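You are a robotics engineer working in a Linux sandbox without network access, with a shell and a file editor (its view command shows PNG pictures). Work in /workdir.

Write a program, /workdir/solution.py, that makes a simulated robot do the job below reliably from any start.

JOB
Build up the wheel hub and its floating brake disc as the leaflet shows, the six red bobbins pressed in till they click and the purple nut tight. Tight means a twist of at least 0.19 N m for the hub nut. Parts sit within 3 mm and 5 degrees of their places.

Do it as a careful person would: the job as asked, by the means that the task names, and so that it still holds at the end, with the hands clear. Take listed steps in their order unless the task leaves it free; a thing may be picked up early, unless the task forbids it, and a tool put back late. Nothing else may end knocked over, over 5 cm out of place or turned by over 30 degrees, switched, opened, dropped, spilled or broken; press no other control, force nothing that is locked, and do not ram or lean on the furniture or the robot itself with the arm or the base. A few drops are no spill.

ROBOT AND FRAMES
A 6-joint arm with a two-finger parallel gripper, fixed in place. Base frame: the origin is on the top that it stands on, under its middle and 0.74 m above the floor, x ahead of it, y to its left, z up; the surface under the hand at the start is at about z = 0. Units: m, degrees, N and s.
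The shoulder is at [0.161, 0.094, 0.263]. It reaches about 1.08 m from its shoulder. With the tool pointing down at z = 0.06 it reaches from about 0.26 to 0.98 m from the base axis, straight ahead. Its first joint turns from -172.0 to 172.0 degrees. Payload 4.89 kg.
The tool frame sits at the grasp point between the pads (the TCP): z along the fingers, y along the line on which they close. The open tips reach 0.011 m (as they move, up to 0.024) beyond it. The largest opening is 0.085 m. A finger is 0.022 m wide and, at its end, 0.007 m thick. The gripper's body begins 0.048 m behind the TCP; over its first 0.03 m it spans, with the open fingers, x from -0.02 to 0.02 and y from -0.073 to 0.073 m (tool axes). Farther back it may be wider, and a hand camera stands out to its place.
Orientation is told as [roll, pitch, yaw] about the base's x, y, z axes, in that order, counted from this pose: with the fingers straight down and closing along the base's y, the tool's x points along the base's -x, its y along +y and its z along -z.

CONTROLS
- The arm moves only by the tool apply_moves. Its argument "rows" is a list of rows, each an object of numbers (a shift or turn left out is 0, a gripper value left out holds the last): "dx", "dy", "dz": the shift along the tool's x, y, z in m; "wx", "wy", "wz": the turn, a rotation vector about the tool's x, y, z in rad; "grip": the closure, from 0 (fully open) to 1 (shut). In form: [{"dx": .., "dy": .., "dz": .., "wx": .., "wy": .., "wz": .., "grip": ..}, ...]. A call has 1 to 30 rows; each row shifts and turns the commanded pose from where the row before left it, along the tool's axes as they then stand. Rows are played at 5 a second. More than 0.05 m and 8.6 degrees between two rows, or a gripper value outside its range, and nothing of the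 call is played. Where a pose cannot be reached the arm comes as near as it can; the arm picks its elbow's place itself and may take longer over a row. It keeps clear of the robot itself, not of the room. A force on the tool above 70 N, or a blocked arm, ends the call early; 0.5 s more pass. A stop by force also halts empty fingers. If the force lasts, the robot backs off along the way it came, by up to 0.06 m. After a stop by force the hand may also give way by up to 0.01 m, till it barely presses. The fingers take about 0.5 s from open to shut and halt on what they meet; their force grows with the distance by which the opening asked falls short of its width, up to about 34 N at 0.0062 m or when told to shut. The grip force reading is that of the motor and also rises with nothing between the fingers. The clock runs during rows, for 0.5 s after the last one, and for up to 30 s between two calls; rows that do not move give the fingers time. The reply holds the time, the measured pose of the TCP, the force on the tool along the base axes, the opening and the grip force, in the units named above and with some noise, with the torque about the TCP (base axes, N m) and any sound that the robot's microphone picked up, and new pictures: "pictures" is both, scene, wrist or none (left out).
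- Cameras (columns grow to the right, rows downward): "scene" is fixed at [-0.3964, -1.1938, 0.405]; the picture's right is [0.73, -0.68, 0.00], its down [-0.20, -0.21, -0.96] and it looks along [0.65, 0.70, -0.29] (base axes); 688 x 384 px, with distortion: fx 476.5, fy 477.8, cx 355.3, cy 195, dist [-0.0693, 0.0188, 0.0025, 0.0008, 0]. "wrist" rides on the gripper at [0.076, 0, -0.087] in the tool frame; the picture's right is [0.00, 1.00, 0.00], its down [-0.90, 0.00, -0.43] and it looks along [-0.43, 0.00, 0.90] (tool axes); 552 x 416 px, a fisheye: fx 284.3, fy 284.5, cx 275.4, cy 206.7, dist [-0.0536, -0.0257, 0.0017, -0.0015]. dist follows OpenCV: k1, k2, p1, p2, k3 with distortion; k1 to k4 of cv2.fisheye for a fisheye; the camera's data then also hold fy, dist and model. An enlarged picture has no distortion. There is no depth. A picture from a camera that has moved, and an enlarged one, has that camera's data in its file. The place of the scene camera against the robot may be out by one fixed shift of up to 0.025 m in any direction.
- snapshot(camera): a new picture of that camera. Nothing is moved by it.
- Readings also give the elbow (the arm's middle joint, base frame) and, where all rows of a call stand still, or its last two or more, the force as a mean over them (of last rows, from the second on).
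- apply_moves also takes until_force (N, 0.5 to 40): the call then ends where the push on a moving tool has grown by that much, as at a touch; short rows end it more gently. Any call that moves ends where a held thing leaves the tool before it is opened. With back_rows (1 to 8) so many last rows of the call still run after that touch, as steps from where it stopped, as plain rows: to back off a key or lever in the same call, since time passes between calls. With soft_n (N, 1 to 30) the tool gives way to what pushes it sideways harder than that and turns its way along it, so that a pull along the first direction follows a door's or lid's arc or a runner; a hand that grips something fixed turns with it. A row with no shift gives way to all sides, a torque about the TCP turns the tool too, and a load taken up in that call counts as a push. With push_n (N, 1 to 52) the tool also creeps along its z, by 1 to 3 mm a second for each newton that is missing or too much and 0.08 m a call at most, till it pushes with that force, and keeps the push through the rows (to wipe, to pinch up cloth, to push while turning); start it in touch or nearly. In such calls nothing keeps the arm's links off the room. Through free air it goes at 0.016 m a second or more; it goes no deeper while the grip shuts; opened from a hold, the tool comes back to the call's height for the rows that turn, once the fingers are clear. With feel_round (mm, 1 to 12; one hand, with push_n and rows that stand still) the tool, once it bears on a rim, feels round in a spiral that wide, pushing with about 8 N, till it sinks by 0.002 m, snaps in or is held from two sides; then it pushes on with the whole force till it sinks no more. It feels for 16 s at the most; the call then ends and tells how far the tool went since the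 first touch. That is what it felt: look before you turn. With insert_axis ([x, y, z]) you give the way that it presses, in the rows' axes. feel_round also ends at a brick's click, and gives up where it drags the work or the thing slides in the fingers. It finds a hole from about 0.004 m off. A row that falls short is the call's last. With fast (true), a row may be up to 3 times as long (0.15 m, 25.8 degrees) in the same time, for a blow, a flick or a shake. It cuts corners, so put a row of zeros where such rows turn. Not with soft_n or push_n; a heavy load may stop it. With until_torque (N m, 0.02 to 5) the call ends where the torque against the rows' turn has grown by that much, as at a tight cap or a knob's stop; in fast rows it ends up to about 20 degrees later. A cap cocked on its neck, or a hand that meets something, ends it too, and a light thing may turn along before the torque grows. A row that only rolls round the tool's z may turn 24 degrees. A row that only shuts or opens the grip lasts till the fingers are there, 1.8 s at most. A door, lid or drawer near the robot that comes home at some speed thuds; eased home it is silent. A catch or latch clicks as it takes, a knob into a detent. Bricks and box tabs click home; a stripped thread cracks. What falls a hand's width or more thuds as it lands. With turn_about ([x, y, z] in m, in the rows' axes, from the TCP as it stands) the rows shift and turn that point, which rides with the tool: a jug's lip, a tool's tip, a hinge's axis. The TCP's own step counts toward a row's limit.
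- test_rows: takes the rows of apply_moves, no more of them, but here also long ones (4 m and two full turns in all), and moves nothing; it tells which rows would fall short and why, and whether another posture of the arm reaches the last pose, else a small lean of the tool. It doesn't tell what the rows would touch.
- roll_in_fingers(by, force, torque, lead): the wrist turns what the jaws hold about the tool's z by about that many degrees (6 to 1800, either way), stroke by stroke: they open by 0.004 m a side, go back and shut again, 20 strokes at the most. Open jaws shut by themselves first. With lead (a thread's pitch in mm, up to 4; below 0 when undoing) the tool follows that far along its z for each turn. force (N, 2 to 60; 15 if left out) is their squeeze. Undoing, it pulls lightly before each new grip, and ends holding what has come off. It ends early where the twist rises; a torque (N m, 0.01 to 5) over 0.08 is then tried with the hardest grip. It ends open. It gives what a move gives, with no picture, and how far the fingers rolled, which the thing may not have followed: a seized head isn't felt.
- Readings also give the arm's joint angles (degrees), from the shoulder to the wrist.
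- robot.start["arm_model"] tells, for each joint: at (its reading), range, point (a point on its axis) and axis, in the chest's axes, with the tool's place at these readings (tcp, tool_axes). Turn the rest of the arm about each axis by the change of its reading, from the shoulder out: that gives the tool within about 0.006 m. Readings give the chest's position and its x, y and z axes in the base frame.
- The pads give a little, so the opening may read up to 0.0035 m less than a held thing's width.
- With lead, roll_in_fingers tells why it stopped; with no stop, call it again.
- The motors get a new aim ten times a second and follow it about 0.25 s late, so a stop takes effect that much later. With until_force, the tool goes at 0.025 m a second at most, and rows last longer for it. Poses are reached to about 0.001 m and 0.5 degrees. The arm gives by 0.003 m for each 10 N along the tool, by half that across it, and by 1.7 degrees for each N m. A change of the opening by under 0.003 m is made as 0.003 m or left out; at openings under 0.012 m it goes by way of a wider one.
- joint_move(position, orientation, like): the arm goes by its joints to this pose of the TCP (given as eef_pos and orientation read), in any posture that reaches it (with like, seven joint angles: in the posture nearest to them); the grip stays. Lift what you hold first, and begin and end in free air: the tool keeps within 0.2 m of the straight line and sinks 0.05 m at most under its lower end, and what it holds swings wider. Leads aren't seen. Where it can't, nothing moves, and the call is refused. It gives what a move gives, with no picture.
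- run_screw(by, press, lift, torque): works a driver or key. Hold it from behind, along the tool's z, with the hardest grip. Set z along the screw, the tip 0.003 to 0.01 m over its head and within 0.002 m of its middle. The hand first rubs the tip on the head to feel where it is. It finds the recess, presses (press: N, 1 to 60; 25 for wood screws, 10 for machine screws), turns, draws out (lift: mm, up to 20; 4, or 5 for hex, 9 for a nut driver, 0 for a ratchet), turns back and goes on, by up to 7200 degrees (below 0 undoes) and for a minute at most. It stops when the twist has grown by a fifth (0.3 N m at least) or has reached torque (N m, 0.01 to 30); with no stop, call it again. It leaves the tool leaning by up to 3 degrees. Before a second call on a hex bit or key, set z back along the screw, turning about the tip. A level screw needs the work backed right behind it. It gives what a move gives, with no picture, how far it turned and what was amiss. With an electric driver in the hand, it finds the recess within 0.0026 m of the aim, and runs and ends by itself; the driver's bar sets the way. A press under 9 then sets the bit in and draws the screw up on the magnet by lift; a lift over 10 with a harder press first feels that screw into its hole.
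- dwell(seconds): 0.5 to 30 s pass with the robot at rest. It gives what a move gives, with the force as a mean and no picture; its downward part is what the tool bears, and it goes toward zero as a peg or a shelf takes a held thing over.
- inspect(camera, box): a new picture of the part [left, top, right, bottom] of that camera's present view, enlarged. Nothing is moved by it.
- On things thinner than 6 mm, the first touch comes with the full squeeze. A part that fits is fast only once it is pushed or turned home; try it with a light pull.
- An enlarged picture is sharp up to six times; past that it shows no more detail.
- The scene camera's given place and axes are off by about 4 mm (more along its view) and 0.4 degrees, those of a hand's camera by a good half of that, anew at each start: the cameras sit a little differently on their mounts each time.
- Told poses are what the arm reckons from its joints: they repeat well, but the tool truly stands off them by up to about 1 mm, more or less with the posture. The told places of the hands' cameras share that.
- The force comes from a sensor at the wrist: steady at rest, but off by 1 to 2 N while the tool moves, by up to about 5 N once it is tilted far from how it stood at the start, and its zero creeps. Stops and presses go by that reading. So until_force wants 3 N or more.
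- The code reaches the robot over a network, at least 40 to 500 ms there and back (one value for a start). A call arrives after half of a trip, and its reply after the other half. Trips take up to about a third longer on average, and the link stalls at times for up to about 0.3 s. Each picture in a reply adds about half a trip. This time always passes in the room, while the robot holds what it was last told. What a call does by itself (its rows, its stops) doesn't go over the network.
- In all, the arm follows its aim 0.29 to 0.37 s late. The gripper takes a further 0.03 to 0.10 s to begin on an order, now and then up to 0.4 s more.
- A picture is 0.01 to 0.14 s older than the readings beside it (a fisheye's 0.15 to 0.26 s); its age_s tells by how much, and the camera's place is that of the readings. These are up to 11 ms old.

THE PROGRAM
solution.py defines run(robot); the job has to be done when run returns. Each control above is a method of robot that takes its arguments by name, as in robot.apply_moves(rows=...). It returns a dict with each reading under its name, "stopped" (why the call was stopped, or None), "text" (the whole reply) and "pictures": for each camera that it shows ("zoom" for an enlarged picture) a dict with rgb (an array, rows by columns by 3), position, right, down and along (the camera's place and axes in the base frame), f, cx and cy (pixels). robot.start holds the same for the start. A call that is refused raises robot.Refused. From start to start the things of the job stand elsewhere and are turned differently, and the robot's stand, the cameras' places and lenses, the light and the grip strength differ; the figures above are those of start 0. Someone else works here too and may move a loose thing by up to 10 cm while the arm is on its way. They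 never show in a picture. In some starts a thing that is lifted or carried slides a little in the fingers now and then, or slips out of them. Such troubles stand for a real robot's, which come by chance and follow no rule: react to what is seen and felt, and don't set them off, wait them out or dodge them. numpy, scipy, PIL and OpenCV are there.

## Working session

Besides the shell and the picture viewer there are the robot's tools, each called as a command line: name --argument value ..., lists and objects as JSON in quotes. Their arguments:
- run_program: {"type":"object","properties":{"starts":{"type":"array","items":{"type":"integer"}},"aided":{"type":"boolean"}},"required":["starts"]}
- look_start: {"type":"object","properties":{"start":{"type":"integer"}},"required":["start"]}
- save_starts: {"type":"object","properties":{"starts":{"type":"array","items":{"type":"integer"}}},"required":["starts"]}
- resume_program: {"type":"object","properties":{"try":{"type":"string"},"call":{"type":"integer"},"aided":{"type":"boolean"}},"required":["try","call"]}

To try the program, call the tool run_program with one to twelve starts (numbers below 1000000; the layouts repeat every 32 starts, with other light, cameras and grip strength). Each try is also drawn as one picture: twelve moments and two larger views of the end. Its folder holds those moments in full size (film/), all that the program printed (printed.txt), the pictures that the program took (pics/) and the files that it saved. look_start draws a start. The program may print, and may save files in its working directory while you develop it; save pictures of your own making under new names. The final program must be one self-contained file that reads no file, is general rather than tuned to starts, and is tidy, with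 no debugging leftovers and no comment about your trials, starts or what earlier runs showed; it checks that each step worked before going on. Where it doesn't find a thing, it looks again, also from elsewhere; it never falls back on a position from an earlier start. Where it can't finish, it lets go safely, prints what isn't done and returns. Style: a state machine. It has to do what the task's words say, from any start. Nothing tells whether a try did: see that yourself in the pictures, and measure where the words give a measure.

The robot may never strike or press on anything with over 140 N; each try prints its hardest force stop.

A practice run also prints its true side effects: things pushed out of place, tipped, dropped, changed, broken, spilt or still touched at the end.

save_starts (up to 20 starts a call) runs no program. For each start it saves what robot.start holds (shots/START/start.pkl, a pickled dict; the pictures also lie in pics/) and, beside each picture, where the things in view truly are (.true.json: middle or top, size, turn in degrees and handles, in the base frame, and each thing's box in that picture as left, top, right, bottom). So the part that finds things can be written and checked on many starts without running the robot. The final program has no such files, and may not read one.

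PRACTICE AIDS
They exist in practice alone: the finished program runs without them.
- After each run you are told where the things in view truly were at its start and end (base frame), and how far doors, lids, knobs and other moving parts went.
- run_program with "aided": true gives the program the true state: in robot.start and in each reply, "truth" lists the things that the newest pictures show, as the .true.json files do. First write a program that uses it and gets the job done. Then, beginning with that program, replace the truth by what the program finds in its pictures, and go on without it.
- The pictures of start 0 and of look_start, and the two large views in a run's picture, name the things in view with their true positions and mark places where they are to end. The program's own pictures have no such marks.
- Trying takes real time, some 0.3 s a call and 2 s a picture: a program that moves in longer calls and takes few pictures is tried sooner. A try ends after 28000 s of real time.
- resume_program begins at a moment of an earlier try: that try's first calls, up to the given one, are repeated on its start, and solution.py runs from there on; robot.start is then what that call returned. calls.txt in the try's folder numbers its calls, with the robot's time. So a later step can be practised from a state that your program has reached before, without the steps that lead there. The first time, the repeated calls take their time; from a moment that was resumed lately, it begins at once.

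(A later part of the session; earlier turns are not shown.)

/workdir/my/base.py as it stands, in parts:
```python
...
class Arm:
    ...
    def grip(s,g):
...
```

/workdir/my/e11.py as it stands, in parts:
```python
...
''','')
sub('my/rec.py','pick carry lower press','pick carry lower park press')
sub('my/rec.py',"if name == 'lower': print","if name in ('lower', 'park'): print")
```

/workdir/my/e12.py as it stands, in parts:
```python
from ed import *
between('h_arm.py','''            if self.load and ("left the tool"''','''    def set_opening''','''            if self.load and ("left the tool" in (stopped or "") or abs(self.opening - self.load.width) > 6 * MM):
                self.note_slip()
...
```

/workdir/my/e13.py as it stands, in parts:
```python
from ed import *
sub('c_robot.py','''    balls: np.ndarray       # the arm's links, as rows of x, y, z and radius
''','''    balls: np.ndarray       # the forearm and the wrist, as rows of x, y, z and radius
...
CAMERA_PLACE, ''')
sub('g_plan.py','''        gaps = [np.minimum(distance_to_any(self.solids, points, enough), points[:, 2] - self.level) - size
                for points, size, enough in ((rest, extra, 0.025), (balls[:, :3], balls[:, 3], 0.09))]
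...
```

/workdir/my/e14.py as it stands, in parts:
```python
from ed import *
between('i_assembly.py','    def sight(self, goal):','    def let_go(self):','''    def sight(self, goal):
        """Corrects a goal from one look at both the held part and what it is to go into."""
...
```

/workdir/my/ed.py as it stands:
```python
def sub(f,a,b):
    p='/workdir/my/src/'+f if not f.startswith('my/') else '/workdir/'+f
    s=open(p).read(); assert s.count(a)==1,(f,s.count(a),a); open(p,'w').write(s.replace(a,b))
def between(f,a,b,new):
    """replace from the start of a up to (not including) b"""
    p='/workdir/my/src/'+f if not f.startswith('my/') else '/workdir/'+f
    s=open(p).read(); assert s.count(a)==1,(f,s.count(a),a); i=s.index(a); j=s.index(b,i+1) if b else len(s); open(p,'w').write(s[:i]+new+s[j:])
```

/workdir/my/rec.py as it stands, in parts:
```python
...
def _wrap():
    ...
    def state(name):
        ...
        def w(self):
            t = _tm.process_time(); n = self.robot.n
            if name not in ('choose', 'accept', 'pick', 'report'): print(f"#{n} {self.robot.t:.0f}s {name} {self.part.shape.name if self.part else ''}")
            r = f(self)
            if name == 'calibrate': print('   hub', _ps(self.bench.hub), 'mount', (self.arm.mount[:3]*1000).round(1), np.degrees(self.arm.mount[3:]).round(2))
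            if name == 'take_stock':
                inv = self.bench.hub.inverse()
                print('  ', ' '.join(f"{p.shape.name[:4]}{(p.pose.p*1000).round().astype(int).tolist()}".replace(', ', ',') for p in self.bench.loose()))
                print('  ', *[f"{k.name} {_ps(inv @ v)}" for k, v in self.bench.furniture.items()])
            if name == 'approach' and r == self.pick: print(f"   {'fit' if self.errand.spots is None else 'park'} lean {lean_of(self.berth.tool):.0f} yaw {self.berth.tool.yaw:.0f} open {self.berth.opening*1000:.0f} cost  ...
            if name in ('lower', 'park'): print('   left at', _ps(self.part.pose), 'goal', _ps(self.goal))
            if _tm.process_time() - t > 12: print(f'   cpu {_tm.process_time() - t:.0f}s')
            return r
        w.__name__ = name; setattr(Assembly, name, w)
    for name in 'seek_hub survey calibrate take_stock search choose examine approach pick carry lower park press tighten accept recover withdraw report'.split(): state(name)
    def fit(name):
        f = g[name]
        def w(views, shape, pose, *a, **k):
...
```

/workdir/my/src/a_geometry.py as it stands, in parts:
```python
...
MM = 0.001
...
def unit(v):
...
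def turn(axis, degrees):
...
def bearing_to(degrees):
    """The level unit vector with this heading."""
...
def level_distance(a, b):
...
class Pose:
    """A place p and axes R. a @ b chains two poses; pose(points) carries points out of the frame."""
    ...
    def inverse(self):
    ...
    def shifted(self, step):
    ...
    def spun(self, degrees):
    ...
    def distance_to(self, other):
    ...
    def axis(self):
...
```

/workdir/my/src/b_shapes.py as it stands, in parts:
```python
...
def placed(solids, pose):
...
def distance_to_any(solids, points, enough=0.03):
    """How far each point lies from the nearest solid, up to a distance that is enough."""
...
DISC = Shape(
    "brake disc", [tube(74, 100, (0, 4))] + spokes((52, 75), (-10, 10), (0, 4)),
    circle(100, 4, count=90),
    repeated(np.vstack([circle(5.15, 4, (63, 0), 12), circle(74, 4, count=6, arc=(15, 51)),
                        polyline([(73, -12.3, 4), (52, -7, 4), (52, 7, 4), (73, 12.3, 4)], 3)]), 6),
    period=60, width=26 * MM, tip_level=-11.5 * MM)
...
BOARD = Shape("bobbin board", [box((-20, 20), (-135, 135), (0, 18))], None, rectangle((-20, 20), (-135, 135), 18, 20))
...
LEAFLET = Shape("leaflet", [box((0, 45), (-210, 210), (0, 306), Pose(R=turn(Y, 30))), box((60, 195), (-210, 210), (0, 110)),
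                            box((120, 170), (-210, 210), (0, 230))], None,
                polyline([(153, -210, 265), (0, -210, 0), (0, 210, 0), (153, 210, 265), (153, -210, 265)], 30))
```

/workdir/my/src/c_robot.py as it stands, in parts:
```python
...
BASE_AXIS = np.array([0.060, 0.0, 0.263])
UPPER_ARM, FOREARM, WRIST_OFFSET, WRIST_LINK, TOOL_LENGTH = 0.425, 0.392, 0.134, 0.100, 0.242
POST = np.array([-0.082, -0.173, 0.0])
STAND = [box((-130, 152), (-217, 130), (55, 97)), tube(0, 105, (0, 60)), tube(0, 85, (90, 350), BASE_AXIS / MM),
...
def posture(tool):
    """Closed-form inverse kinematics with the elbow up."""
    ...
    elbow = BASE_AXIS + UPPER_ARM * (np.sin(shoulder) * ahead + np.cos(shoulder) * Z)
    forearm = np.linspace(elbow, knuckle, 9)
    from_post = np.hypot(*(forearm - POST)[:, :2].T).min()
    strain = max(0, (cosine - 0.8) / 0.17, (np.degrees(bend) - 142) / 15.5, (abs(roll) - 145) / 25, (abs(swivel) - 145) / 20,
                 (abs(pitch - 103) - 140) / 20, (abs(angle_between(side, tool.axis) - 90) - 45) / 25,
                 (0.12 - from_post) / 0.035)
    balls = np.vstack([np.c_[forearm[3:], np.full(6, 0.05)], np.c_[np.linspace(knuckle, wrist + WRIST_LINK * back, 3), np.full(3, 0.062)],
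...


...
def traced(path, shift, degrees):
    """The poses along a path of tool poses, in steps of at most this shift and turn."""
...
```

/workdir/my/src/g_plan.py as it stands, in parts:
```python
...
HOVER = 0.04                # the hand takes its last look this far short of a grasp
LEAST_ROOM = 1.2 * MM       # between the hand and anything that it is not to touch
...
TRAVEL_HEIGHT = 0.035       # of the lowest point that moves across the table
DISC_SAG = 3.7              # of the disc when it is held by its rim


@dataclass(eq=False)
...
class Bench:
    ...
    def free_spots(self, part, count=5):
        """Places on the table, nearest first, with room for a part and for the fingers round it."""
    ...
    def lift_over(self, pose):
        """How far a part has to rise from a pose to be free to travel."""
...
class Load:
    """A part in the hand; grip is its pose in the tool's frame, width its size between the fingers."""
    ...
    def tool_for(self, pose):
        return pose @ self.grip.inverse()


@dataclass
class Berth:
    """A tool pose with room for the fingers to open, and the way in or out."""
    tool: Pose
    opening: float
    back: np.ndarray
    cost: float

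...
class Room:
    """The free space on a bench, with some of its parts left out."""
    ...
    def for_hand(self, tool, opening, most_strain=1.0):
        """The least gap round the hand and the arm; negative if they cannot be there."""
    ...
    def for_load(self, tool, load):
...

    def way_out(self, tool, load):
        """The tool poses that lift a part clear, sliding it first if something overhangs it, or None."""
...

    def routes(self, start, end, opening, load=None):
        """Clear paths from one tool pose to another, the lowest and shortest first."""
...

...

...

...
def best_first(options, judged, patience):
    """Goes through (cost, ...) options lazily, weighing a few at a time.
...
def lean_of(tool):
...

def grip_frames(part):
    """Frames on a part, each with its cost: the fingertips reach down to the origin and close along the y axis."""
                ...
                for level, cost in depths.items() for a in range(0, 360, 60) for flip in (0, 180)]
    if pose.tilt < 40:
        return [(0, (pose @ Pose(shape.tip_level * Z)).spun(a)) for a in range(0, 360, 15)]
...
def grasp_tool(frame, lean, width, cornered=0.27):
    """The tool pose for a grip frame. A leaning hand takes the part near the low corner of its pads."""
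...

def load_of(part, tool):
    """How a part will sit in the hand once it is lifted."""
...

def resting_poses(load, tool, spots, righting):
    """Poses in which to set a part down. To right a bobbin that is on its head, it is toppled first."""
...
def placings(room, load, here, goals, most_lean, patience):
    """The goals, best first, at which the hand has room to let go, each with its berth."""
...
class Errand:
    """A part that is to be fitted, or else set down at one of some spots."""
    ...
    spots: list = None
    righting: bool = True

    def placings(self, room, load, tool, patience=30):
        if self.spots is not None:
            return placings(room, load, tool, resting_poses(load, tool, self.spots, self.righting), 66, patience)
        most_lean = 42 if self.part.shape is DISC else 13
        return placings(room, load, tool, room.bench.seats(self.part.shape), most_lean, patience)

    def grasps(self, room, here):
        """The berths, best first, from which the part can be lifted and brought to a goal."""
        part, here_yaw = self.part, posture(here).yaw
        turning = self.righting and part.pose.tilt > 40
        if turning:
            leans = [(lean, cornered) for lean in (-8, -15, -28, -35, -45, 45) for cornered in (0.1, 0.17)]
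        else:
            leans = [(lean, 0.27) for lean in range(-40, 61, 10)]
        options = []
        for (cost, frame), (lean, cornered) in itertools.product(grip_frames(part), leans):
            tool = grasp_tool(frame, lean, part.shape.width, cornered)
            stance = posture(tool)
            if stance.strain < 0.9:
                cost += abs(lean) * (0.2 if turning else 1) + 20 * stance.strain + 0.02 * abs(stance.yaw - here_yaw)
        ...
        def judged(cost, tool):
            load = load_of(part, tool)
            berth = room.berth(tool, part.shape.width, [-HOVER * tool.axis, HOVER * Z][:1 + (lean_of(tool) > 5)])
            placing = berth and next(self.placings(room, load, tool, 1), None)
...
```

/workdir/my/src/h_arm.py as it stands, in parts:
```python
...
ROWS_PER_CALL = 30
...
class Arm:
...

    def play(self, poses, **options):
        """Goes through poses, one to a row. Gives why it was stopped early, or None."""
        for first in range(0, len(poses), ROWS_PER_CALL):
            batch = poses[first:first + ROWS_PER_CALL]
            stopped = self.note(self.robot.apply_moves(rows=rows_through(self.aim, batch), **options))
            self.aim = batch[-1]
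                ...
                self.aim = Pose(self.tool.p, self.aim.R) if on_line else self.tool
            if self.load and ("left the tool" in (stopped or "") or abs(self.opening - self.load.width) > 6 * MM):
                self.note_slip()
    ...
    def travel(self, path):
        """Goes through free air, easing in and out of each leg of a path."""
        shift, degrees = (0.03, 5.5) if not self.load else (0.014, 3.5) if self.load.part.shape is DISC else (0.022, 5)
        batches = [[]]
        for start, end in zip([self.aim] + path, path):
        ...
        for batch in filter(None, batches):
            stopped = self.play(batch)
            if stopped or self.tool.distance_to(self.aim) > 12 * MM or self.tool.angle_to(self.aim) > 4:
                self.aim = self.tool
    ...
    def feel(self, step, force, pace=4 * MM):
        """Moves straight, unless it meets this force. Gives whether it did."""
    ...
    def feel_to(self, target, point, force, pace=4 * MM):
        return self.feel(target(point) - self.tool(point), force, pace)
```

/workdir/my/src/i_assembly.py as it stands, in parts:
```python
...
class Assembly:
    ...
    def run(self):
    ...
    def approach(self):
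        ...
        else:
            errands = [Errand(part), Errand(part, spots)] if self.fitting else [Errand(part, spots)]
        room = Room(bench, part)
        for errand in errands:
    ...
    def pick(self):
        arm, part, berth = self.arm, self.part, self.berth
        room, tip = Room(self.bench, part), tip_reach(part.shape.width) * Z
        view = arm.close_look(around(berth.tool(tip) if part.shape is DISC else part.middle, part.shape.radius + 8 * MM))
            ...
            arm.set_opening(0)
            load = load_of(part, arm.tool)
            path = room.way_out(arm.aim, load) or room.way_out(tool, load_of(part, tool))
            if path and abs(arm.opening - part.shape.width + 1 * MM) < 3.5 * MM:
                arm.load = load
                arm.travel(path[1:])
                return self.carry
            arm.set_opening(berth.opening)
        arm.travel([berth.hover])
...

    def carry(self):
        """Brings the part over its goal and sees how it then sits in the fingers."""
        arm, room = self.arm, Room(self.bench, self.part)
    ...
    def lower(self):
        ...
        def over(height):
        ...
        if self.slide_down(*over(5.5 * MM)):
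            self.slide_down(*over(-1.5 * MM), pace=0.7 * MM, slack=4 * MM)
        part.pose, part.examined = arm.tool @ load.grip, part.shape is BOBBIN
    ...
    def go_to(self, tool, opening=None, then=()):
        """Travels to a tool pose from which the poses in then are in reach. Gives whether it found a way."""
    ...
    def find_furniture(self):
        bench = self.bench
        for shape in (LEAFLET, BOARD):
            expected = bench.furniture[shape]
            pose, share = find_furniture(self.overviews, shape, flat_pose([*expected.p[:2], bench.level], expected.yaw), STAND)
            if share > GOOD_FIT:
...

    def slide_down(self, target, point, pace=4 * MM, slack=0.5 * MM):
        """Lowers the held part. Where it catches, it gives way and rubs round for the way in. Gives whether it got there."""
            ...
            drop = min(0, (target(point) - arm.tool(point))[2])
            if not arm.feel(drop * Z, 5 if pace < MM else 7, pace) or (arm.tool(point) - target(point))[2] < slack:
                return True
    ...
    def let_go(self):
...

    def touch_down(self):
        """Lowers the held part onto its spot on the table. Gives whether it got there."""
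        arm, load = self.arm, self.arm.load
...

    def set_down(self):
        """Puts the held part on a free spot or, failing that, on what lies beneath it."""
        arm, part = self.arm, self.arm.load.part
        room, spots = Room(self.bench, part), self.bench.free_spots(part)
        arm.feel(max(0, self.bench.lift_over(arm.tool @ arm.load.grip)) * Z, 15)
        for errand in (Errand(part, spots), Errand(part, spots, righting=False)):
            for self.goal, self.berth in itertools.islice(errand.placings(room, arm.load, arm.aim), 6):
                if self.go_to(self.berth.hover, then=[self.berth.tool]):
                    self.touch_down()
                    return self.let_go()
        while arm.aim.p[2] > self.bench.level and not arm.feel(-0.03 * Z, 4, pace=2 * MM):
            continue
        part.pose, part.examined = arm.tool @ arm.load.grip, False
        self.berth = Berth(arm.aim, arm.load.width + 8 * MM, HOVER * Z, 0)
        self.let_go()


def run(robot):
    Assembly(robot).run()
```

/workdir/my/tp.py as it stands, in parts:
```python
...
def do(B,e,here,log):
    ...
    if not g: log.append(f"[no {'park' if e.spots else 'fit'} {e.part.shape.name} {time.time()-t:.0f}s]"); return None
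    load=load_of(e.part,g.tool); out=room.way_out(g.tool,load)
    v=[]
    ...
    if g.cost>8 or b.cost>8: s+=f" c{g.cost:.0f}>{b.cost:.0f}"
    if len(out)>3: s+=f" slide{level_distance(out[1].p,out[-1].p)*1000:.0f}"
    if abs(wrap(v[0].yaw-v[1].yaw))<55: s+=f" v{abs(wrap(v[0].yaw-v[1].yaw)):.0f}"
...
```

```bash
cd /workdir && cat my/src/e_find.py; sed -n 1,74p my/src/b_shapes.py
```

```text
# ---------------------------------------------------------------------------------------------
# Finding things on the table
# ---------------------------------------------------------------------------------------------


def ramp(value, start, end):
    return np.clip((value - start) / (end - start), 0, 1)


# By kind: how well hues (red, blue, brightness) match it, the radii in mm between which it shows
# that colour, and the least score that counts as a find.
LOOKS = {
    HUB: (lambda r, b, v: ramp(r, -0.08, -0.18) * ramp(b, 0.1, 0.22), 0, 68, 0.45),
    DISC: (lambda r, b, v: ramp(r, -0.05, -0.14) * ramp(b, 0.08, 0.18) * ramp(v, -0.9, -0.6), 76, 98, 0.4),
    CARRIER: (lambda r, b, v: ramp(b, -0.2, -0.45) * ramp(r, 0.4, 0.25), 22, 50, 0.45),
    TOOTHED_RING: (lambda r, b, v: ramp(v, -0.3, -0.7) * ramp(r, 0.3, 0.15) * ramp(b, 0.45, 0.3), 18, 28, 0.45),
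    BEARING: (lambda r, b, v: ramp(r + b, 0.08, 0.25) * ramp(b, 0.45, 0.3) * ramp(r, 0.65, 0.5), 19, 26, 0.25),
    SPACER: (lambda r, b, v: ramp(b + 0.6 * r, 0.15, 0.35) * ramp(r, 0.02, -0.08), 16, 23, 0.2),
    NUT: (lambda r, b, v: ramp(b, 0.25, 0.5) * ramp(r, -0.04, 0.05), 16, 25, 0.3),
    BOBBIN: (lambda r, b, v: ramp(r, 0.3, 0.6), 0, 7, 0.3),
}


class TableMap:
    """Views put together as seen from straight above, on a level a little over the table top."""
    STEP = 2 * MM

    def __init__(self, views, centre, z, hidden_by=(), half=0.76):
        steps = np.arange(-half, half, self.STEP)
        self.points = np.dstack([*np.meshgrid(centre[0] + steps, centre[1] + steps), np.full((len(steps),) * 2, z)])
        total, weights = 0, 1e-12
        for view in views:
            uv, to_eye = view.project(self.points), view.camera.p - self.points
            free = sample(view.usable * ~view.cover(hidden_by, grow=1), uv) > 0.99
            weight = free * (to_eye[..., 2] / np.linalg.norm(to_eye, axis=2) ** 3) ** 3
            total, weights = total + sample(view.hues, uv) * weight[..., None], weights + weight
        self.hues, self.seen = (total / weights[..., None]).astype(np.float32), weights > 0.05

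    def table_edge(self):
        """The corners of the table top, as far as it shows."""
        bare = self.seen & (np.abs(self.hues) < [0.1, 0.1, 0.8]).all(2)
        _, labels, stats, _ = cv2.connectedComponentsWithStats(
            cv2.morphologyEx(bare.astype(np.uint8), cv2.MORPH_OPEN, np.ones((13, 13))))
        return cv2.convexHull(self.points[labels == 1 + np.argmax(stats[1:, cv2.CC_STAT_AREA])][:, :2].astype(np.float32))

    def ring_mean(self, values, inner, outer):
        """The mean over a ring round each place, and the share of that ring that was seen."""
        n = int(outer * MM / self.STEP) + 1
        r = np.hypot(*np.mgrid[-n:n + 1, -n:n + 1]) * self.STEP / MM
        ring = ((r >= inner) & (r <= outer)).astype(np.float32)
        seen = self.seen.astype(np.float32)
        share = cv2.filter2D(seen, -1, ring / ring.sum())
        return cv2.filter2D(values * seen, -1, ring / ring.sum()) / np.maximum(share, 0.3), share

    def find(self, shape, most, allowed=lambda place: True):
        """The places, best first, where something has the colour and size of this kind."""
        colour, inner, outer, least = LOOKS[shape]
        match = colour(*self.hues.transpose(2, 0, 1)).astype(np.float32)
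        score, share = self.ring_mean(match, inner, outer)
        edge = shape.radius / MM * (1.4 if shape is HUB else 1) + 6
        score -= self.ring_mean(match, edge, edge + 8)[0]
        if inner:
            score -= 0.7 * self.ring_mean(match, 0, 0.6 * inner)[0]
        score[share < 0.3] = 0
        finds = []
        while len(finds) < most and score.max() > least:
            row, column = np.unravel_index(score.argmax(), score.shape)
            place = self.points[row, column] * [1, 1, 0]
            if allowed(place):
                finds.append(place)
            cv2.circle(score, (int(column), int(row)), int(1.8 * shape.radius / self.STEP), 0, -1)
        return finds


def best_turn(views, shape, pose, turns, solids=(), blur=2 * MM):
    poses = [pose.spun(a) for a in turns]
    return poses[np.argmax(outline_scores(views, shape.other_edges, poses, blur, solids))]


def spot_carrier(view):
    """Roughly where the gold carrier lies, as the fixed camera shows it, or None."""
    gold = (view.hues[..., 1] < -0.4) & (np.abs(view.hues[..., 0]) < 0.25)
    count, _, stats, middles = cv2.connectedComponentsWithStats(gold.astype(np.uint8))
    return view.on_level(middles[1 + np.argmax(stats[1:, cv2.CC_STAT_AREA])], 0)[0] if count > 1 else None


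def find_hub(views, near):
    """The rough pose of the hub jig, or None."""
    offsets = sorted(itertools.product((0, -18 * MM, 18 * MM), repeat=2), key=np.linalg.norm)
    for place, (x, y) in itertools.product(TableMap(views, near, 15 * MM, STAND, half=0.45).find(HUB, 3), offsets):
        pose = search_shape(views, HUB, flat_pose(place + [x, y, 0]), 12 * MM)
        pose = best_turn(views, HUB, pose, np.arange(0, 360, 1.5), placed(HUB.solids[:2], pose), blur=1.2 * MM)
        pose, share = fit_shape(views, HUB, pose, ON_A_LEVEL, windows=(5, 3, 2))
        if share > 0.57:
            return pose
    return None


def gauge_hub(views, hub, mount):
    """The hub jig's exact pose from close views, and how well it fits. Adjusts the views' common mount as well."""
    fits = []
    for shift in [(0, 0, 0), *itertools.product((-3.5 * MM, 3.5 * MM), repeat=3)]:
        mount[:] = *shift, 0, 0, 0
        pose, share = fit_shape(views, HUB, hub, ANY_WAY * [1, 1, 1, 0, 0, 1], STAND, (5, 3, 1.5, 0.9, 0.6, 0.6), mount=mount)
        fits.append((pose, share, mount.copy()))
    pose, share, mount[:] = max(fits, key=lambda fit: fit[1])
    return pose, share


def find_furniture(views, shape, near, solids=()):
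    """The pose of a large, straight-edged thing that stands near a place, and how well it fits."""
    tries = [search_shape(views, shape, near.spun(a), span, solids, any_turn=False) for a in (-6, 0, 6) for span in (0.05, 0.13)]
    return max((fit_shape(views, shape, pose, ON_A_LEVEL, solids, windows=(9, 5, 3)) for pose in tries), key=lambda fit: fit[1])


def find_disc_rest(views, disc):
    on_table = flat_pose(disc.p - 22 * MM * Z)
    pose = best_turn(views, DISC_REST, on_table, np.arange(0, 180, 2), placed(DISC.solids, disc))
    return fit_shape(views, DISC_REST, pose, ON_A_LEVEL, placed(DISC.solids, disc), windows=(6, 4, 2))


def find_loose_parts(views, bench, wanted):
    """Loose parts on the table or on the hub, and others that show the right colour but no clear outline.

    wanted tells how many of each kind to look for.
    """
    screens = STAND + placed(LEAFLET.solids, bench.furniture[LEAFLET]) + placed(HUB.solids[:1], bench.hub)
    low, middle, high = (TableMap(views, bench.hub.p, bench.level + z * MM, screens) for z in (10, 26, 52))
    if bench.edge is None:
        bench.edge = low.table_edge()
    covered = max([HUB.solids[1].half[0]] + [part.shape.radius for part in bench.fitted()])
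    solids, clear, doubtful = bench.solids(), [], []
    for shape, count in wanted.items():
        def on_table(place):
            return bench.from_edge(place) > 0 and bench.from_hub(place) > (covered if shape is BOBBIN else 0.05)

        def on_hub(place):
            return bench.from_hub(place) < covered and all(level_distance(place, b.pose.p) > 0.012 for b in bench.fitted(shape))

        places = [(place, 22 * MM if shape is DISC else 0) for place in (middle if shape is DISC else low).find(shape, count + 2, on_table)]
        places += [(place, 41 * MM) for place in high.find(shape, count, on_hub)]
        found = []
        for place, z in places:
            rough = flat_pose(place + (bench.level + z) * Z)
            pose, share = rough, 1
            if shape is not BOBBIN:
                pose, share = fit_shape(views, shape, search_shape(views, shape, rough, 8 * MM, solids), ON_A_LEVEL, solids, windows=(3, 2))
            if len(found) < count and all(level_distance(pose.p, other.pose.p) > 1.7 * shape.radius for other in found) and share > 0.4:
                found.append(Part(shape, pose))
            else:
                doubtful.append(Part(shape, rough))
        clear += found
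    return clear, doubtful
# ---------------------------------------------------------------------------------------------
# Shapes: solids to keep clear of, and outlines to fit to pictures (sizes given in mm)
# ---------------------------------------------------------------------------------------------


class Solid:
    """A box, or a tube round the z axis, in the frame of its pose."""

    def __init__(self, low, high, bore=None, pose=Pose()):
        self.low, self.high, self.bore, self.pose = low, high, bore, pose
        self.middle, self.half = (low + high) / 2, (high - low) / 2
        self.centre = pose(self.middle)
        self.reach = np.linalg.norm(self.half if bore is None else self.half[1:])

    def at(self, pose):
        return Solid(self.low, self.high, self.bore, pose @ self.pose)

    def distance(self, points):
        """How far points lie outside of it; negative inside."""
        q = (points - self.centre) @ self.pose.R
        if self.bore is None:
            d = np.abs(q) - self.half
        else:
            r = np.hypot(q[..., 0], q[..., 1])
            radial = np.maximum(r - self.half[0], self.bore - r) if self.bore else r - self.half[0]
            d = np.stack([radial, np.abs(q[..., 2]) - self.half[2]], -1)
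        return np.sqrt((np.maximum(d, 0) ** 2).sum(-1)) + np.minimum(d.max(-1), 0)

    def skin(self, step):
        """Points on its surface, about step apart."""
        def spread(a, b):
            return np.linspace(a, b, max(2, int(np.ceil((b - a) / step)) + 1))

        if self.bore is None:
            grid = np.array(list(itertools.product(*map(spread, self.low, self.high))))
            return self.pose(grid[(np.isclose(grid, self.low) | np.isclose(grid, self.high)).any(1)])
        rings = []
        for r, z in itertools.product(spread(self.bore, self.half[0]), spread(self.low[2], self.high[2])):
            if r in (self.bore, self.half[0]) or z in (self.low[2], self.high[2]):
                a = spread(0, 2 * np.pi * r)[:-1] / max(r, 1e-9)
                rings.append(np.c_[r * np.cos(a), r * np.sin(a), 0 * a + z] + self.middle * [1, 1, 0])
        return self.pose(np.vstack(rings))


def box(x, y, z, pose=Pose()):
    low, high = np.array([x, y, z], float).T * MM
    return Solid(low, high, pose=pose)


def tube(bore, radius, z, centre=(0, 0)):
    x, y = centre[:2]
    return Solid(np.array([x - radius, y - radius, z[0]]) * MM, np.array([x + radius, y + radius, z[1]]) * MM, bore * MM)


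def spokes(x, y, z):
    return [box(x, y, z, flat_pose(0 * Z, a)) for a in range(0, 360, 60)]


def placed(solids, pose):
    return [solid.at(pose) for solid in solids]


def distance_to_any(solids, points, enough=0.03):
    """How far each point lies from the nearest solid, up to a distance that is enough."""
    low, high = points.reshape(-1, 3).min(0), points.reshape(-1, 3).max(0)
    middle, reach = (low + high) / 2, math.dist(low, high) / 2 + enough
    gaps = np.full(points.shape[:-1], enough)
    for solid in solids:
        if math.dist(solid.centre, middle) < solid.reach + reach and solid.distance(middle) < reach:
            gaps = np.minimum(gaps, solid.distance(points))
    return gaps


# An outline is an array with one row per edge point: its place, then the edge's direction there.
```

```bash
cd /workdir && cat > my/e15.py <<'E'
from ed import *
# the upper arm and the elbow against the post
sub('c_robot.py','UPPER_ARM, FOREARM, WRIST_OFFSET, WRIST_LINK, TOOL_LENGTH = 0.425, 0.392, 0.134, 0.100, 0.242\n',
 'UPPER_ARM, FOREARM, WRIST_LINK, TOOL_LENGTH = 0.425, 0.392, 0.100, 0.242\nUPPER_ARM_OFFSET, WRIST_OFFSET = 0.138, 0.134\n')
sub('c_robot.py','''    forearm = np.linspace(elbow, knuckle, 9)
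    from_post = np.hypot(*(forearm - POST)[:, :2].T).min()
''','''    forearm, upper_arm = np.linspace(elbow, knuckle, 9), np.linspace(elbow, BASE_AXIS, 6) + UPPER_ARM_OFFSET * side
    from_post = min(np.hypot(*(link - POST)[:, :2].T).min() - least for link, least in
                    ((forearm, 0.085), (np.linspace(elbow, upper_arm[0], 5), 0.102), (upper_arm, 0.117)))
''')
sub('c_robot.py','(0.12 - from_post) / 0.035)','1 - from_post / 0.035)')

# the disc: guarded carry, tighter watch on the fingers
sub('h_arm.py','''    def play(self, poses, **options):
        """Goes through poses, one to a row. Gives why it was stopped early, or None."""
        for first in range(0, len(poses), ROWS_PER_CALL):
            batch = poses[first:first + ROWS_PER_CALL]
''','''    def play(self, poses, rows_per_call=ROWS_PER_CALL, **options):
        """Goes through poses, one to a row. Gives why it was stopped early, or None."""
        for first in range(0, len(poses), rows_per_call):
            batch, opening = poses[first:first + rows_per_call], self.opening
''')
sub('h_arm.py','abs(self.opening - self.load.width) > 6 * MM','abs(self.opening - opening) > 1.6 * MM')
sub('h_arm.py','''        """Goes through free air, easing in and out of each leg of a path."""
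        shift, degrees = (0.03, 5.5) if not self.load else (0.014, 3.5) if self.load.part.shape is DISC else (0.022, 5)
''','''        """Goes through free air, easing in and out of each leg of a path. The heavy disc goes by feel, in short hops."""
        heavy = self.load and self.load.part.shape is DISC
        shift, degrees = (0.014, 3.5) if heavy else (0.022, 5) if self.load else (0.03, 5.5)
''')
sub('h_arm.py','            stopped = self.play(batch)\n','            stopped = self.play(batch, 6, until_force=11) if heavy else self.play(batch)\n')

sub('g_plan.py','DISC_SAG = 3.7              # of the disc when it is held by its rim\n',
 'DISC_SAG = 3.7              # of the disc when it is held by its rim\nTOWING_TILT = 14\n')
sub('g_plan.py','''        return pose @ self.grip.inverse()

''','''        return pose @ self.grip.inverse()

    def tipped(self, tool, degrees):
        """The tool pose that tips a part up about the point of its rim that is farthest from the fingers."""
        pose = tool @ self.grip
        inward = pose.R @ unit(self.grip.inverse().p * [-1, -1, 0])
        hinge = pose.p + self.part.shape.radius * inward
        return Pose(hinge, turn(np.cross(pose.axis, inward), degrees)) @ tool.shifted(-hinge)

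''')
between('g_plan.py','    def way_out(self, tool, load):','    def routes(','''    def lets_through(self, path, load):
        """Whether a held part can go along a path without coming much nearer to anything than it is."""
        least = min(2.5 * MM, distance_to_any(self.solids, load.part.pose(load.part.shape.skin)).min() - 0.7 * MM)
        poses = traced(path, 5 * MM, 5)[::-1]
        return (self.for_load(path[-1], load) > 3 * MM and all(self.for_load(tool, load) >= least for tool in poses)
                and all(self.for_hand(tool, load.width) >= LEAST_ROOM / 2 for tool in poses[::2]))

''')
between('g_plan.py','def grip_frames(part):','    if pose.tilt < 40:','''def rim_frames(disc, level):
    """Grip frames on the disc's rim, between its tabs."""
    return [(disc.spun(a) @ Pose((0, 87 * MM, level))).spun(flip) for a in range(0, 360, 60) for flip in (0, 180)]


def grip_frames(part):
    """Frames on a part, each with its cost: the fingertips reach down to the origin and close along the y axis."""
    pose, shape = part.pose, part.shape
    if shape is DISC:
        return [(cost, frame) for level, cost in ((shape.tip_level, 0), (-6 * MM, 12)) for frame in rim_frames(pose, level)]
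''')
between('g_plan.py','def load_of(part, tool):','def resting_poses(','')
sub('g_plan.py','''    righting: bool = True

''','''    righting: bool = True

    def load(self, tool):
        """How the part will sit in the hand once it is lifted."""
        part, pose = self.part, self.part.pose
        if part.shape is DISC:
            pinch = tool(8 * MM * Z)
            pose = Pose(pinch, turn(unit(np.cross(Z, pose.p - pinch)), DISC_SAG)) @ pose.shifted(-pinch)
        return Load(part, tool.inverse() @ pose, part.shape.width)

    def way_out(self, room, tool, load):
        """The tool poses that lift the part clear, sliding it first if something overhangs it, or None."""
        pose = self.part.pose
        lift, eased = room.bench.lift_over(pose) * Z, load.tool_for(pose.shifted(4.5 * MM * Z))
        for slide in [0 * Z] + [far * MM * bearing_to(a) for far in (15, 30, 50, 80) for a in range(0, 360, 30)]:
            path = [eased, eased.shifted(slide), eased.shifted(slide + lift)]
            if room.lets_through(path, load):
                return path if slide.any() else path[::2]
        return None

''')
between('g_plan.py','''            load = load_of(part, tool)
            berth = room.berth''',None,'''            load = self.load(tool)
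            berth = room.berth(tool, part.shape.width, [-HOVER * tool.axis, HOVER * Z][:1 + (lean_of(tool) > 5)])
            placing = berth and next(self.placings(room, load, tool, 1), None)
            path = placing and self.way_out(room, tool, load)
            return path and (cost + berth.cost + 200 * level_distance(path[0].p, path[-1].p), berth)

        return best_first(options, judged, 12)


@dataclass
class Towing:
    """A disc that lies too flat for a firm grasp. Held by the very fingertips, it is tipped up and drawn onto a prop."""
    part: Part

    def load(self, tool):
        return Load(self.part, tool.inverse() @ self.part.pose, DISC.width)

    def way_out(self, room, tool, load):
        """The tool poses that bring the raised side over the disc rest or the bobbin board, or None."""
        props = [solid for shape, pose in room.bench.furniture.items() if shape is not LEAFLET for solid in placed(shape.solids, pose)]
        outward = unit((tool.p - self.part.pose.p) * [1, 1, 0])
        rim = (load.tipped(tool, 3) @ load.grip)(DISC.skin)
        rim, raised = rim[(rim - self.part.pose.p) @ outward > 0.05], load.tipped(tool, TOWING_TILT)
        for far, a in itertools.product(np.arange(0.03, 0.34, 0.02), (0, -20, 20, -40, 40)):
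            slide = far * turn(Z, a) @ outward
            if distance_to_any(props, rim + slide).min() < -6 * MM and room.lets_through([raised, raised.shifted(slide)], load):
                return [raised, raised.shifted(slide)]
        return None

    def grasps(self, room, here):
        """The berths, best first, from which the disc can be drawn onto a prop."""
        def judged(cost, tool):
            berth = room.berth(tool, DISC.width, [HOVER * Z])
            path = berth and self.way_out(room, tool, self.load(tool))
            return path and (cost + berth.cost + 200 * path[0].distance_to(path[1]), berth)

        disc, here_yaw = self.part.pose, posture(here).yaw
        tools = [grasp_tool(frame, 0, DISC.width) for frame in rim_frames(disc, 1.1 * MM + max(0, room.level - disc.p[2]))]
        return best_first([(20 * posture(tool).strain + 0.02 * abs(posture(tool).yaw - here_yaw), tool) for tool in tools], judged, 12)


''')

sub('i_assembly.py','''            errands = [Errand(part), Errand(part, spots)] if self.fitting else [Errand(part, spots)]
''','''            errands = [Errand(part)] * self.fitting + [Errand(part, spots)] + [Towing(part)] * (part.shape is DISC)
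''')
sub('i_assembly.py','        arm, part, berth = self.arm, self.part, self.berth\n','        arm, part, berth, errand = self.arm, self.part, self.berth, self.errand\n')
sub('i_assembly.py','''            load = load_of(part, arm.tool)
            path = room.way_out(arm.aim, load) or room.way_out(tool, load_of(part, tool))
''','''            load = errand.load(arm.tool)
            path = errand.way_out(room, arm.tool, load) or errand.way_out(room, tool, errand.load(tool))
''')
sub('i_assembly.py','''                arm.travel(path[1:])
                return self.carry
''','''                arm.travel(path)
                return self.prop if isinstance(errand, Towing) else self.carry
''')
sub('i_assembly.py','''    def carry(self):
''','''    def prop(self):
        """Lets the towed disc down on its prop, where the fingers can then reach past its rim."""
        arm = self.arm
        arm.play([arm.load.tipped(arm.aim, -a) for a in np.arange(0.5, TOWING_TILT - 2, 0.5)], until_force=4)
        self.let_go_here(arm.load)
        return self.examine

    def carry(self):
''')
between('i_assembly.py','    def set_down(self):','def run(robot)','''    def set_down(self):
        """Puts the held part on a free spot or, failing that, on what lies beneath it. The disc is not carried on."""
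        arm, load, part = self.arm, self.arm.load, self.arm.load.part
        if part.shape is not DISC:
            room, spots = Room(self.bench, part), self.bench.free_spots(part)
            arm.feel(max(0, self.bench.lift_over(arm.tool @ load.grip)) * Z, 15)
            for errand in (Errand(part, spots), Errand(part, spots, righting=False)):
                for self.goal, self.berth in itertools.islice(errand.placings(room, load, arm.aim), 6):
                    if self.go_to(self.berth.hover, then=[self.berth.tool]):
                        self.touch_down()
                        return self.let_go()
        arm.load = None
        while arm.aim.p[2] > self.bench.level and not arm.feel(-0.03 * Z, 11 if part.shape is DISC else 4, pace=2 * MM):
            continue
        self.let_go_here(load)


''')
sub('i_assembly.py','''    def touch_down(self):
''','''    def let_go_here(self, load):
        load.part.pose, load.part.examined = self.arm.tool @ load.grip, False
        self.berth = Berth(self.arm.aim, load.part.shape.width + 8 * MM, HOVER * Z, 0)
        self.let_go()

    def touch_down(self):
''')
sub('i_assembly.py','''        for shape in (LEAFLET, BOARD):
            expected = bench.furniture[shape]
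''','''        for shape, expected in list(bench.furniture.items()):
''')
sub('i_assembly.py','def slide_down(self, target, point, pace=4 * MM, slack=0.5 * MM):','def slide_down(self, target, point, force=7, pace=4 * MM, slack=0.5 * MM):')
sub('i_assembly.py','5 if pace < MM else 7, pace)','force, pace)')
sub('i_assembly.py','self.slide_down(*over(-1.5 * MM), pace=0.7 * MM','self.slide_down(*over(-1.5 * MM), force=5, pace=0.7 * MM')
sub('my/rec.py',"pick carry lower","pick prop carry lower")
sub('my/rec.py',"'fit' if self.errand.spots is None else 'park'","'tow' if isinstance(self.errand, Towing) else 'fit' if self.errand.spots is None else 'park'")
sub('my/tp.py',"load=load_of(e.part,g.tool); out=room.way_out(g.tool,load)","load=e.load(g.tool); out=e.way_out(room,g.tool,load)")
sub('my/tp.py','''if len(out)>3: s+=f" slide{level_distance(out[1].p''','''if len(out)>2: s+=f" slide{level_distance(out[0].p''')
E
cd my && python3 e15.py && cd .. && grep -n "load_of\|way_out" my/src/*.py | cut -c1-150; nproc; (for g in "0 1 2 3 4 5 6 7" "8 9 10 11 12 13 14 15" "16 17 18 19 20 21 22 23" "24 25 26 27 28 29 30 31"; do OMP_NUM_THREADS=1 python3 my/tp.py $g > my/tp_${g%% *}.txt 2>&1 & done; wait); cat my/tp_0.txt my/tp_8.txt my/tp_16.txt my/tp_24.txt | sed 's/ | bobb\b/,b/g' | cut -c1-330
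```

```text
my/src/g_plan.py:345:    def way_out(self, room, tool, load):
my/src/g_plan.py:381:            path = placing and self.way_out(room, tool, load)
my/src/g_plan.py:395:    def way_out(self, room, tool, load):
my/src/g_plan.py:411:            path = berth and self.way_out(room, tool, self.load(tool))
my/src/i_assembly.py:165:            path = errand.way_out(room, arm.tool, load) or errand.way_out(room, tool, errand.load(tool))
2
0 P:bobb | P:bobb | carr c0>10 | brak c0>16,b c0>10,b c0>10,b c0>10,b c0>10 | [no fit bobbin 0s] | P:bobb l60>60 c11>0 slide15 v45,b c0>10 | [no fit bobbin 1s] | P:bobb l30>30,b c0>10 | [no fit toothed ring 2s] | P:toot l20>20 | toot c0>12 | bear c0>14 | spac l10>10 c0>10 | bear | nut 24s
1 P:bobb | P:bobb | carr c0>10 | brak c0>16,b c0>10,b c0>10,b c0>10,b c0>10,b c0>10,b c0>10 | toot c0>12 | bear c0>14 | spac c0>10 | bear | nut 20s
2 P:toot | P:bobb | P:bobb | carr c0>10 | brak c0>16,b c0>10,b c0>10,b c0>10,b c0>10,b c0>10,b c0>10 | toot c0>12 | bear c0>14 | [no fit spacer 1s] | P:spac l20>20 | spac c0>10 | bear | nut 23s
3 P:bobb l15>57 | P:bobb c9>0 | carr c0>10 | brak c0>16,b l10>10 c0>10 | P:bobb l28>62,b c0>10,b c0>10,b c0>10,b c0>10,b c0>10 | toot c0>12 | bear c0>14 | spac c0>10 | bear | nut l10>10 24s
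4 P:bobb | P:bobb | carr c0>10 | brak c0>16,b c0>10,b c0>10,b l10>10 c0>10 | P:bobb l28>62,b c0>10,b c0>10 | [no fit bobbin 1s] | P:bobb l30>30,b c0>10 | toot l10>10 c0>9 | bear c0>14 | spac c0>10 | bear l10>10 | nut l10>10 18s
5 P:bobb c13>0 | P:bobb | P:bobb | carr c0>10 | brak c0>16,b c0>10,b c0>10,b c0>10,b c0>10,b c0>10,b c0>10 | toot c0>12 | bear c0>14 | spac c0>10 | bear | nut 14s
6 [no park bobbin 1s] | P:bobb | P:bobb | P:bobb c11>0 | carr c0>10 | brak c0>16 | [no park bobbin 1s] | P:bobb | P:bobb l28>62,b c0>10,b c0>10,b c0>10,b c0>10,b c0>10,b c0>10 | toot l10>10 c0>9 | bear c0>14 | spac c0>10 | bear | nut 18s
7 P:bear | P:bobb | carr c0>10 | brak c0>16,b c0>10,b c0>10,b c0>10,b c0>10,b c0>10,b l10>10 c0>10 | [no fit toothed ring 0s] | P:toot l30>30 | toot c0>12 | bear c0>14 | spac c0>10 | bear | nut 10s
8 P:bobb l8>64 | P:bobb | P:bear | carr c0>10 | brak l30>30 c0>16 slide30,b c0>10 | [no fit bobbin 1s] | P:bobb l30>30 c16>0 slide15 NOROUTE1 5s,b c0>10,b l10>10 c0>10 | P:bobb l28>62,b c0>10,b c0>10,b c0>10 | toot c0>12 | bear c0>14 | spac c0>10 | bear | nut 28s
9 P:bobb | P:toot | P:bobb | carr c0>10 | brak c0>16,b c0>10 | [no park bobbin 0s] | [no park bobbin 0s] | STUCK (-269.8,-148.2,8.5) yaw -72.0 tilt 90.0,b c0>10,b c0>10,b c0>10,b c0>10 | toot c0>12 | bear c0>14 | spac c0>10 | bear | [no fit nut 1s] | P:nut l20>20 v45 | nut 21s
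10 carr c0>10 | brak c0>16,b c0>10,b c0>10,b c0>10,b c0>10,b c0>10,b c0>10 | toot c0>12 | bear c0>14 | spac c0>10 | bear | [no fit nut 1s] | P:nut l20>20 | nut 21s
11 P:bobb | P:bobb | carr c0>10 | brak l10>11 c0>16,b c0>10,b c0>10,b c0>10,b c0>10,b c0>10,b c0>10 | toot c0>12 | bear c0>14 | spac c0>10 | bear | nut 23s
12 P:bobb c8>0 | P:bobb | P:bobb | carr c0>10 | brak c0>16 slide30,b c0>10,b c0>10,b c0>10,b c0>10,b l10>10 c0>10,b c0>10 | [no fit toothed ring 1s] | P:toot l20>20 | toot c0>12 | [no fit bearing 0s] | P:bear l30>30 | bear c0>14 | spac c0>10 | bear | nut 20s
13 P:bobb | P:bobb | carr c0>10 | brak c0>16,b l10>10 c0>10,b c0>10,b c0>10,b c0>10,b c0>10,b c0>10 | toot c0>12 | bear c0>14 | spac l10>10 c0>10 | bear l10>10 | [no fit nut 1s] | P:nut l30>30 | nut 16s
14 P:bobb | P:bobb | carr c0>10 | brak c0>16 slide15,b c0>10,b c0>10,b c0>10,b c0>10,b c0>10,b c0>10 | toot c0>12 | bear c0>14 | spac c0>10 | bear | nut l10>10 13s
18 P:bobb c8>0 | P:bobb | P:bobb | carr c0>10 | brak c0>16,b c0>10,b c0>10,b c0>10,b c0>10,b c0>10 | [no fit bobbin 1s] | P:bobb l30>30,b c0>10 | [no fit toothed ring 1s] | P:toot l30>30 | toot c0>12 | bear c0>14 | spac l10>10 c0>10 | bear | nut 22s
19 P:bobb | carr c0>10 | brak c0>16,b c0>10,b c0>10,b c0>10,b c0>10,b c0>10,b c0>10 | [no fit toothed ring 1s] | [no park toothed ring 1s] | STUCK (261.5,-186.7,0.0) yaw -167.0 tilt 0.0 | bear c0>14 | spac c0>10 | bear | nut 19s
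20 P:bobb | P:bobb | P:bobb | carr c0>10 | brak c0>16,b c0>10,b l10>10 c0>10,b c0>10,b c0>10,b c0>10,b c0>10 | [no fit toothed ring 1s] | P:toot l20>20 | toot c0>12 | bear c0>14 | spac c0>10 | bear | nut 24s
22 P:bobb | P:bobb | P:bobb | carr c0>10 | brak c0>16,b c0>10,b l10>10 c0>10,b c0>10,b c0>10,b l10>10 c0>10 | [no fit bobbin 1s] | P:bobb l30>30,b c0>10 | toot c0>12 | bear c0>14 | [no fit spacer 1s] | P:spac l20>20 | spac c0>10 | bear | [no fit nut 0s] | P:nut l40>40 v45 | nut 30s
24 P:bobb | carr c0>10 | brak c0>16,b c0>10,b c0>10,b c0>10,b c0>10 | [no fit bobbin 1s] | P:bobb l20>20,b c0>10,b c0>10 | toot c0>12 | bear l10>10 c0>14 | spac c0>10 | bear | nut 17s
25 P:bobb l60>60 c11>0 | P:bobb l60>60 c16>0 | P:bobb | carr c0>10 | brak c0>16,b c0>10,b c0>10,b c0>10,b c0>10 | [no fit bobbin 1s] | P:bobb l30>30,b c0>10,b c0>10 | [no fit toothed ring 1s] | P:toot l20>20 | toot c0>12 | bear c0>14 | spac c0>10 | bear | nut 29s
26 [no park bobbin 0s] | P:bobb c19>0 | P:bobb c11>0 | P:bobb | P:bobb | carr c0>10 | brak c0>16 | [no park bobbin 1s] | P:bobb | [no park bobbin 0s] | P:bobb | P:bobb l28>62,b c0>10,b c0>10,b c0>10,b c0>10,b c0>10,b c0>10 | toot c0>12 | bear c0>14 | spac c7>10 4s | bear | nut l10>10 30s
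27 [no park bobbin 1s] | P:bobb | P:bobb | P:toot | carr c0>10 | brak l10>11 c0>16 slide15,b c0>10,b l10>10 c0>10,b l10>10 c0>10,b c0>10 | P:bobb l28>62 c9>0,b c0>10,b c0>10 | toot c0>12 | bear c0>14 | spac c0>10 | bear | nut 24s
28 P:bobb | P:bobb | P:bobb | carr c0>10 | brak c0>16,b c0>10,b c0>10,b c0>10,b l10>10 c0>10,b c0>10,b c0>10 | toot c0>12 | [no fit bearing 0s] | P:bear l30>30 | bear c0>14 | spac c0>10 | bear | nut 17s
31 P:bobb l45>22 c20>0 | P:bobb | P:bobb | carr c0>10 | brak c0>16,b c0>10,b c0>10,b c0>10,b c0>10 | [no fit bobbin 1s] | P:bobb l40>40 v45,b c0>10,b c0>10 | toot c0>12 | bear c0>14 | spac l10>10 c0>10 | bear l10>10 | [no fit nut 1s] | P:nut l30>30 | nut 22s
```

```bash
cd /workdir && cat > my/e16.py <<'E'
from ed import *
sub('g_plan.py','''    def way_out(self, room, tool, load):
        """The tool poses that lift''','''    def way_out(self, room, load):
        """The tool poses that lift''')
sub('g_plan.py','''    def way_out(self, room, tool, load):
        """The tool poses that bring''','''    def way_out(self, room, load):
        """The tool poses that bring''')
sub('g_plan.py','''        outward = unit((tool.p - self.part.pose.p) * [1, 1, 0])
''','''        tool = load.tool_for(self.part.pose)
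        outward = unit((tool.p - self.part.pose.p) * [1, 1, 0])
''')
sub('g_plan.py','self.way_out(room, tool, load)','self.way_out(room, load)')
sub('g_plan.py','self.way_out(room, tool, self.load(tool))','self.way_out(room, self.load(tool))')
sub('i_assembly.py','errand.way_out(room, arm.tool, load) or errand.way_out(room, tool, errand.load(tool))','errand.way_out(room, load) or errand.way_out(room, errand.load(tool))')
sub('my/tp.py','e.way_out(room,g.tool,load)','e.way_out(room,load)')
E
cd my && python3 e16.py && cd .. && python3 my/build.py resume 026_start12 172 recover 2
```

```text
1 fitted
1978 linesEnd('end')
```

resume_program --try "026_start12" --call 172 --aided true

```text
start 12: the program ran to its end; ended at 871 s after 275 calls; force stops 0; side effects: none; picture: runs/031_start12/film.png
truly, at the start (base frame, m): disc carrier middle [0.265, -0.687, 0.01], turned -57.0 degrees; floating brake disc middle [0.238, -0.167, 0.024], turned -110.0 degrees; toothed ring middle [0.004, -0.538, 0.005], turned 82.0 degrees; wheel bearing middle [0.437, -0.914, 0.005], turned -80.0 degrees; bearing spacer middle [0.274, -0.84, 0.008], turned -175.0 degrees; wheel bearing middle [0.118, -0.743, 0.005], turned -171.0 degrees; disc bobbin middle [0.194, -0.389, 0.01], turned -141.0 degrees; disc bobbin middle [0.19, -0.563, 0.01], turned 96.0 degrees; disc bobbin middle [0.188, -0.511, 0.01], turned 128.0 degrees; disc bobbin middle [0.396, -0.544, 0.01], turned -81.0 degrees; disc bobbin middle [0.045, -0.606, 0.01], turned -175.0 degrees; disc bobbin middle [0.208, -0.351, 0.01], turned 1.0 degrees; hub nut middle [0.087, -0.886, 0.006], turned 43.0 degrees; bobbin board middle [0.13, -0.46, 0.009], turned -90.0 degrees
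truly, at the end (base frame, m): disc carrier middle [0.28, -0.46, 0.046], turned -90.0 degrees; floating brake disc middle [0.28, -0.46, 0.043], turned -90.0 degrees; toothed ring middle [0.004, -0.538, 0.005], turned 82.0 degrees; wheel bearing middle [0.437, -0.914, 0.005], turned -80.0 degrees; bearing spacer middle [0.274, -0.84, 0.008], turned -175.0 degrees; wheel bearing middle [0.118, -0.743, 0.005], turned -171.0 degrees; disc bobbin middle [0.36, -0.3, 0.01], turned -140.0 degrees; disc bobbin middle [0.19, -0.563, 0.01], turned 96.0 degrees; disc bobbin middle [0.139, -0.66, 0.01], turned 127.0 degrees; disc bobbin middle [0.396, -0.544, 0.01], turned -81.0 degrees; disc bobbin middle [0.045, -0.606, 0.01], turned -175.0 degrees; disc bobbin middle [0.42, -0.198, 0.01], turned -1.0 degrees; hub nut middle [0.087, -0.886, 0.006], turned 43.0 degrees; leaflet middle [0.525, -0.491, 0.133], turned -90.0 degrees; bobbin board middle [0.13, -0.46, 0.009], turned -90.0 degrees; disc rest middle [0.238, -0.168, 0.011], turned -118.0 degrees
pick: the brake disc slipped out of the fingers | pick: the brake disc slipped out of the fingers | pick: the brake disc slipped out of the fingers | prop: the brake disc slipped out of the fingers | carry: the brake disc slipped out of the fingers | Not finished: the brake disc slipped out of the fingers. Not
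```

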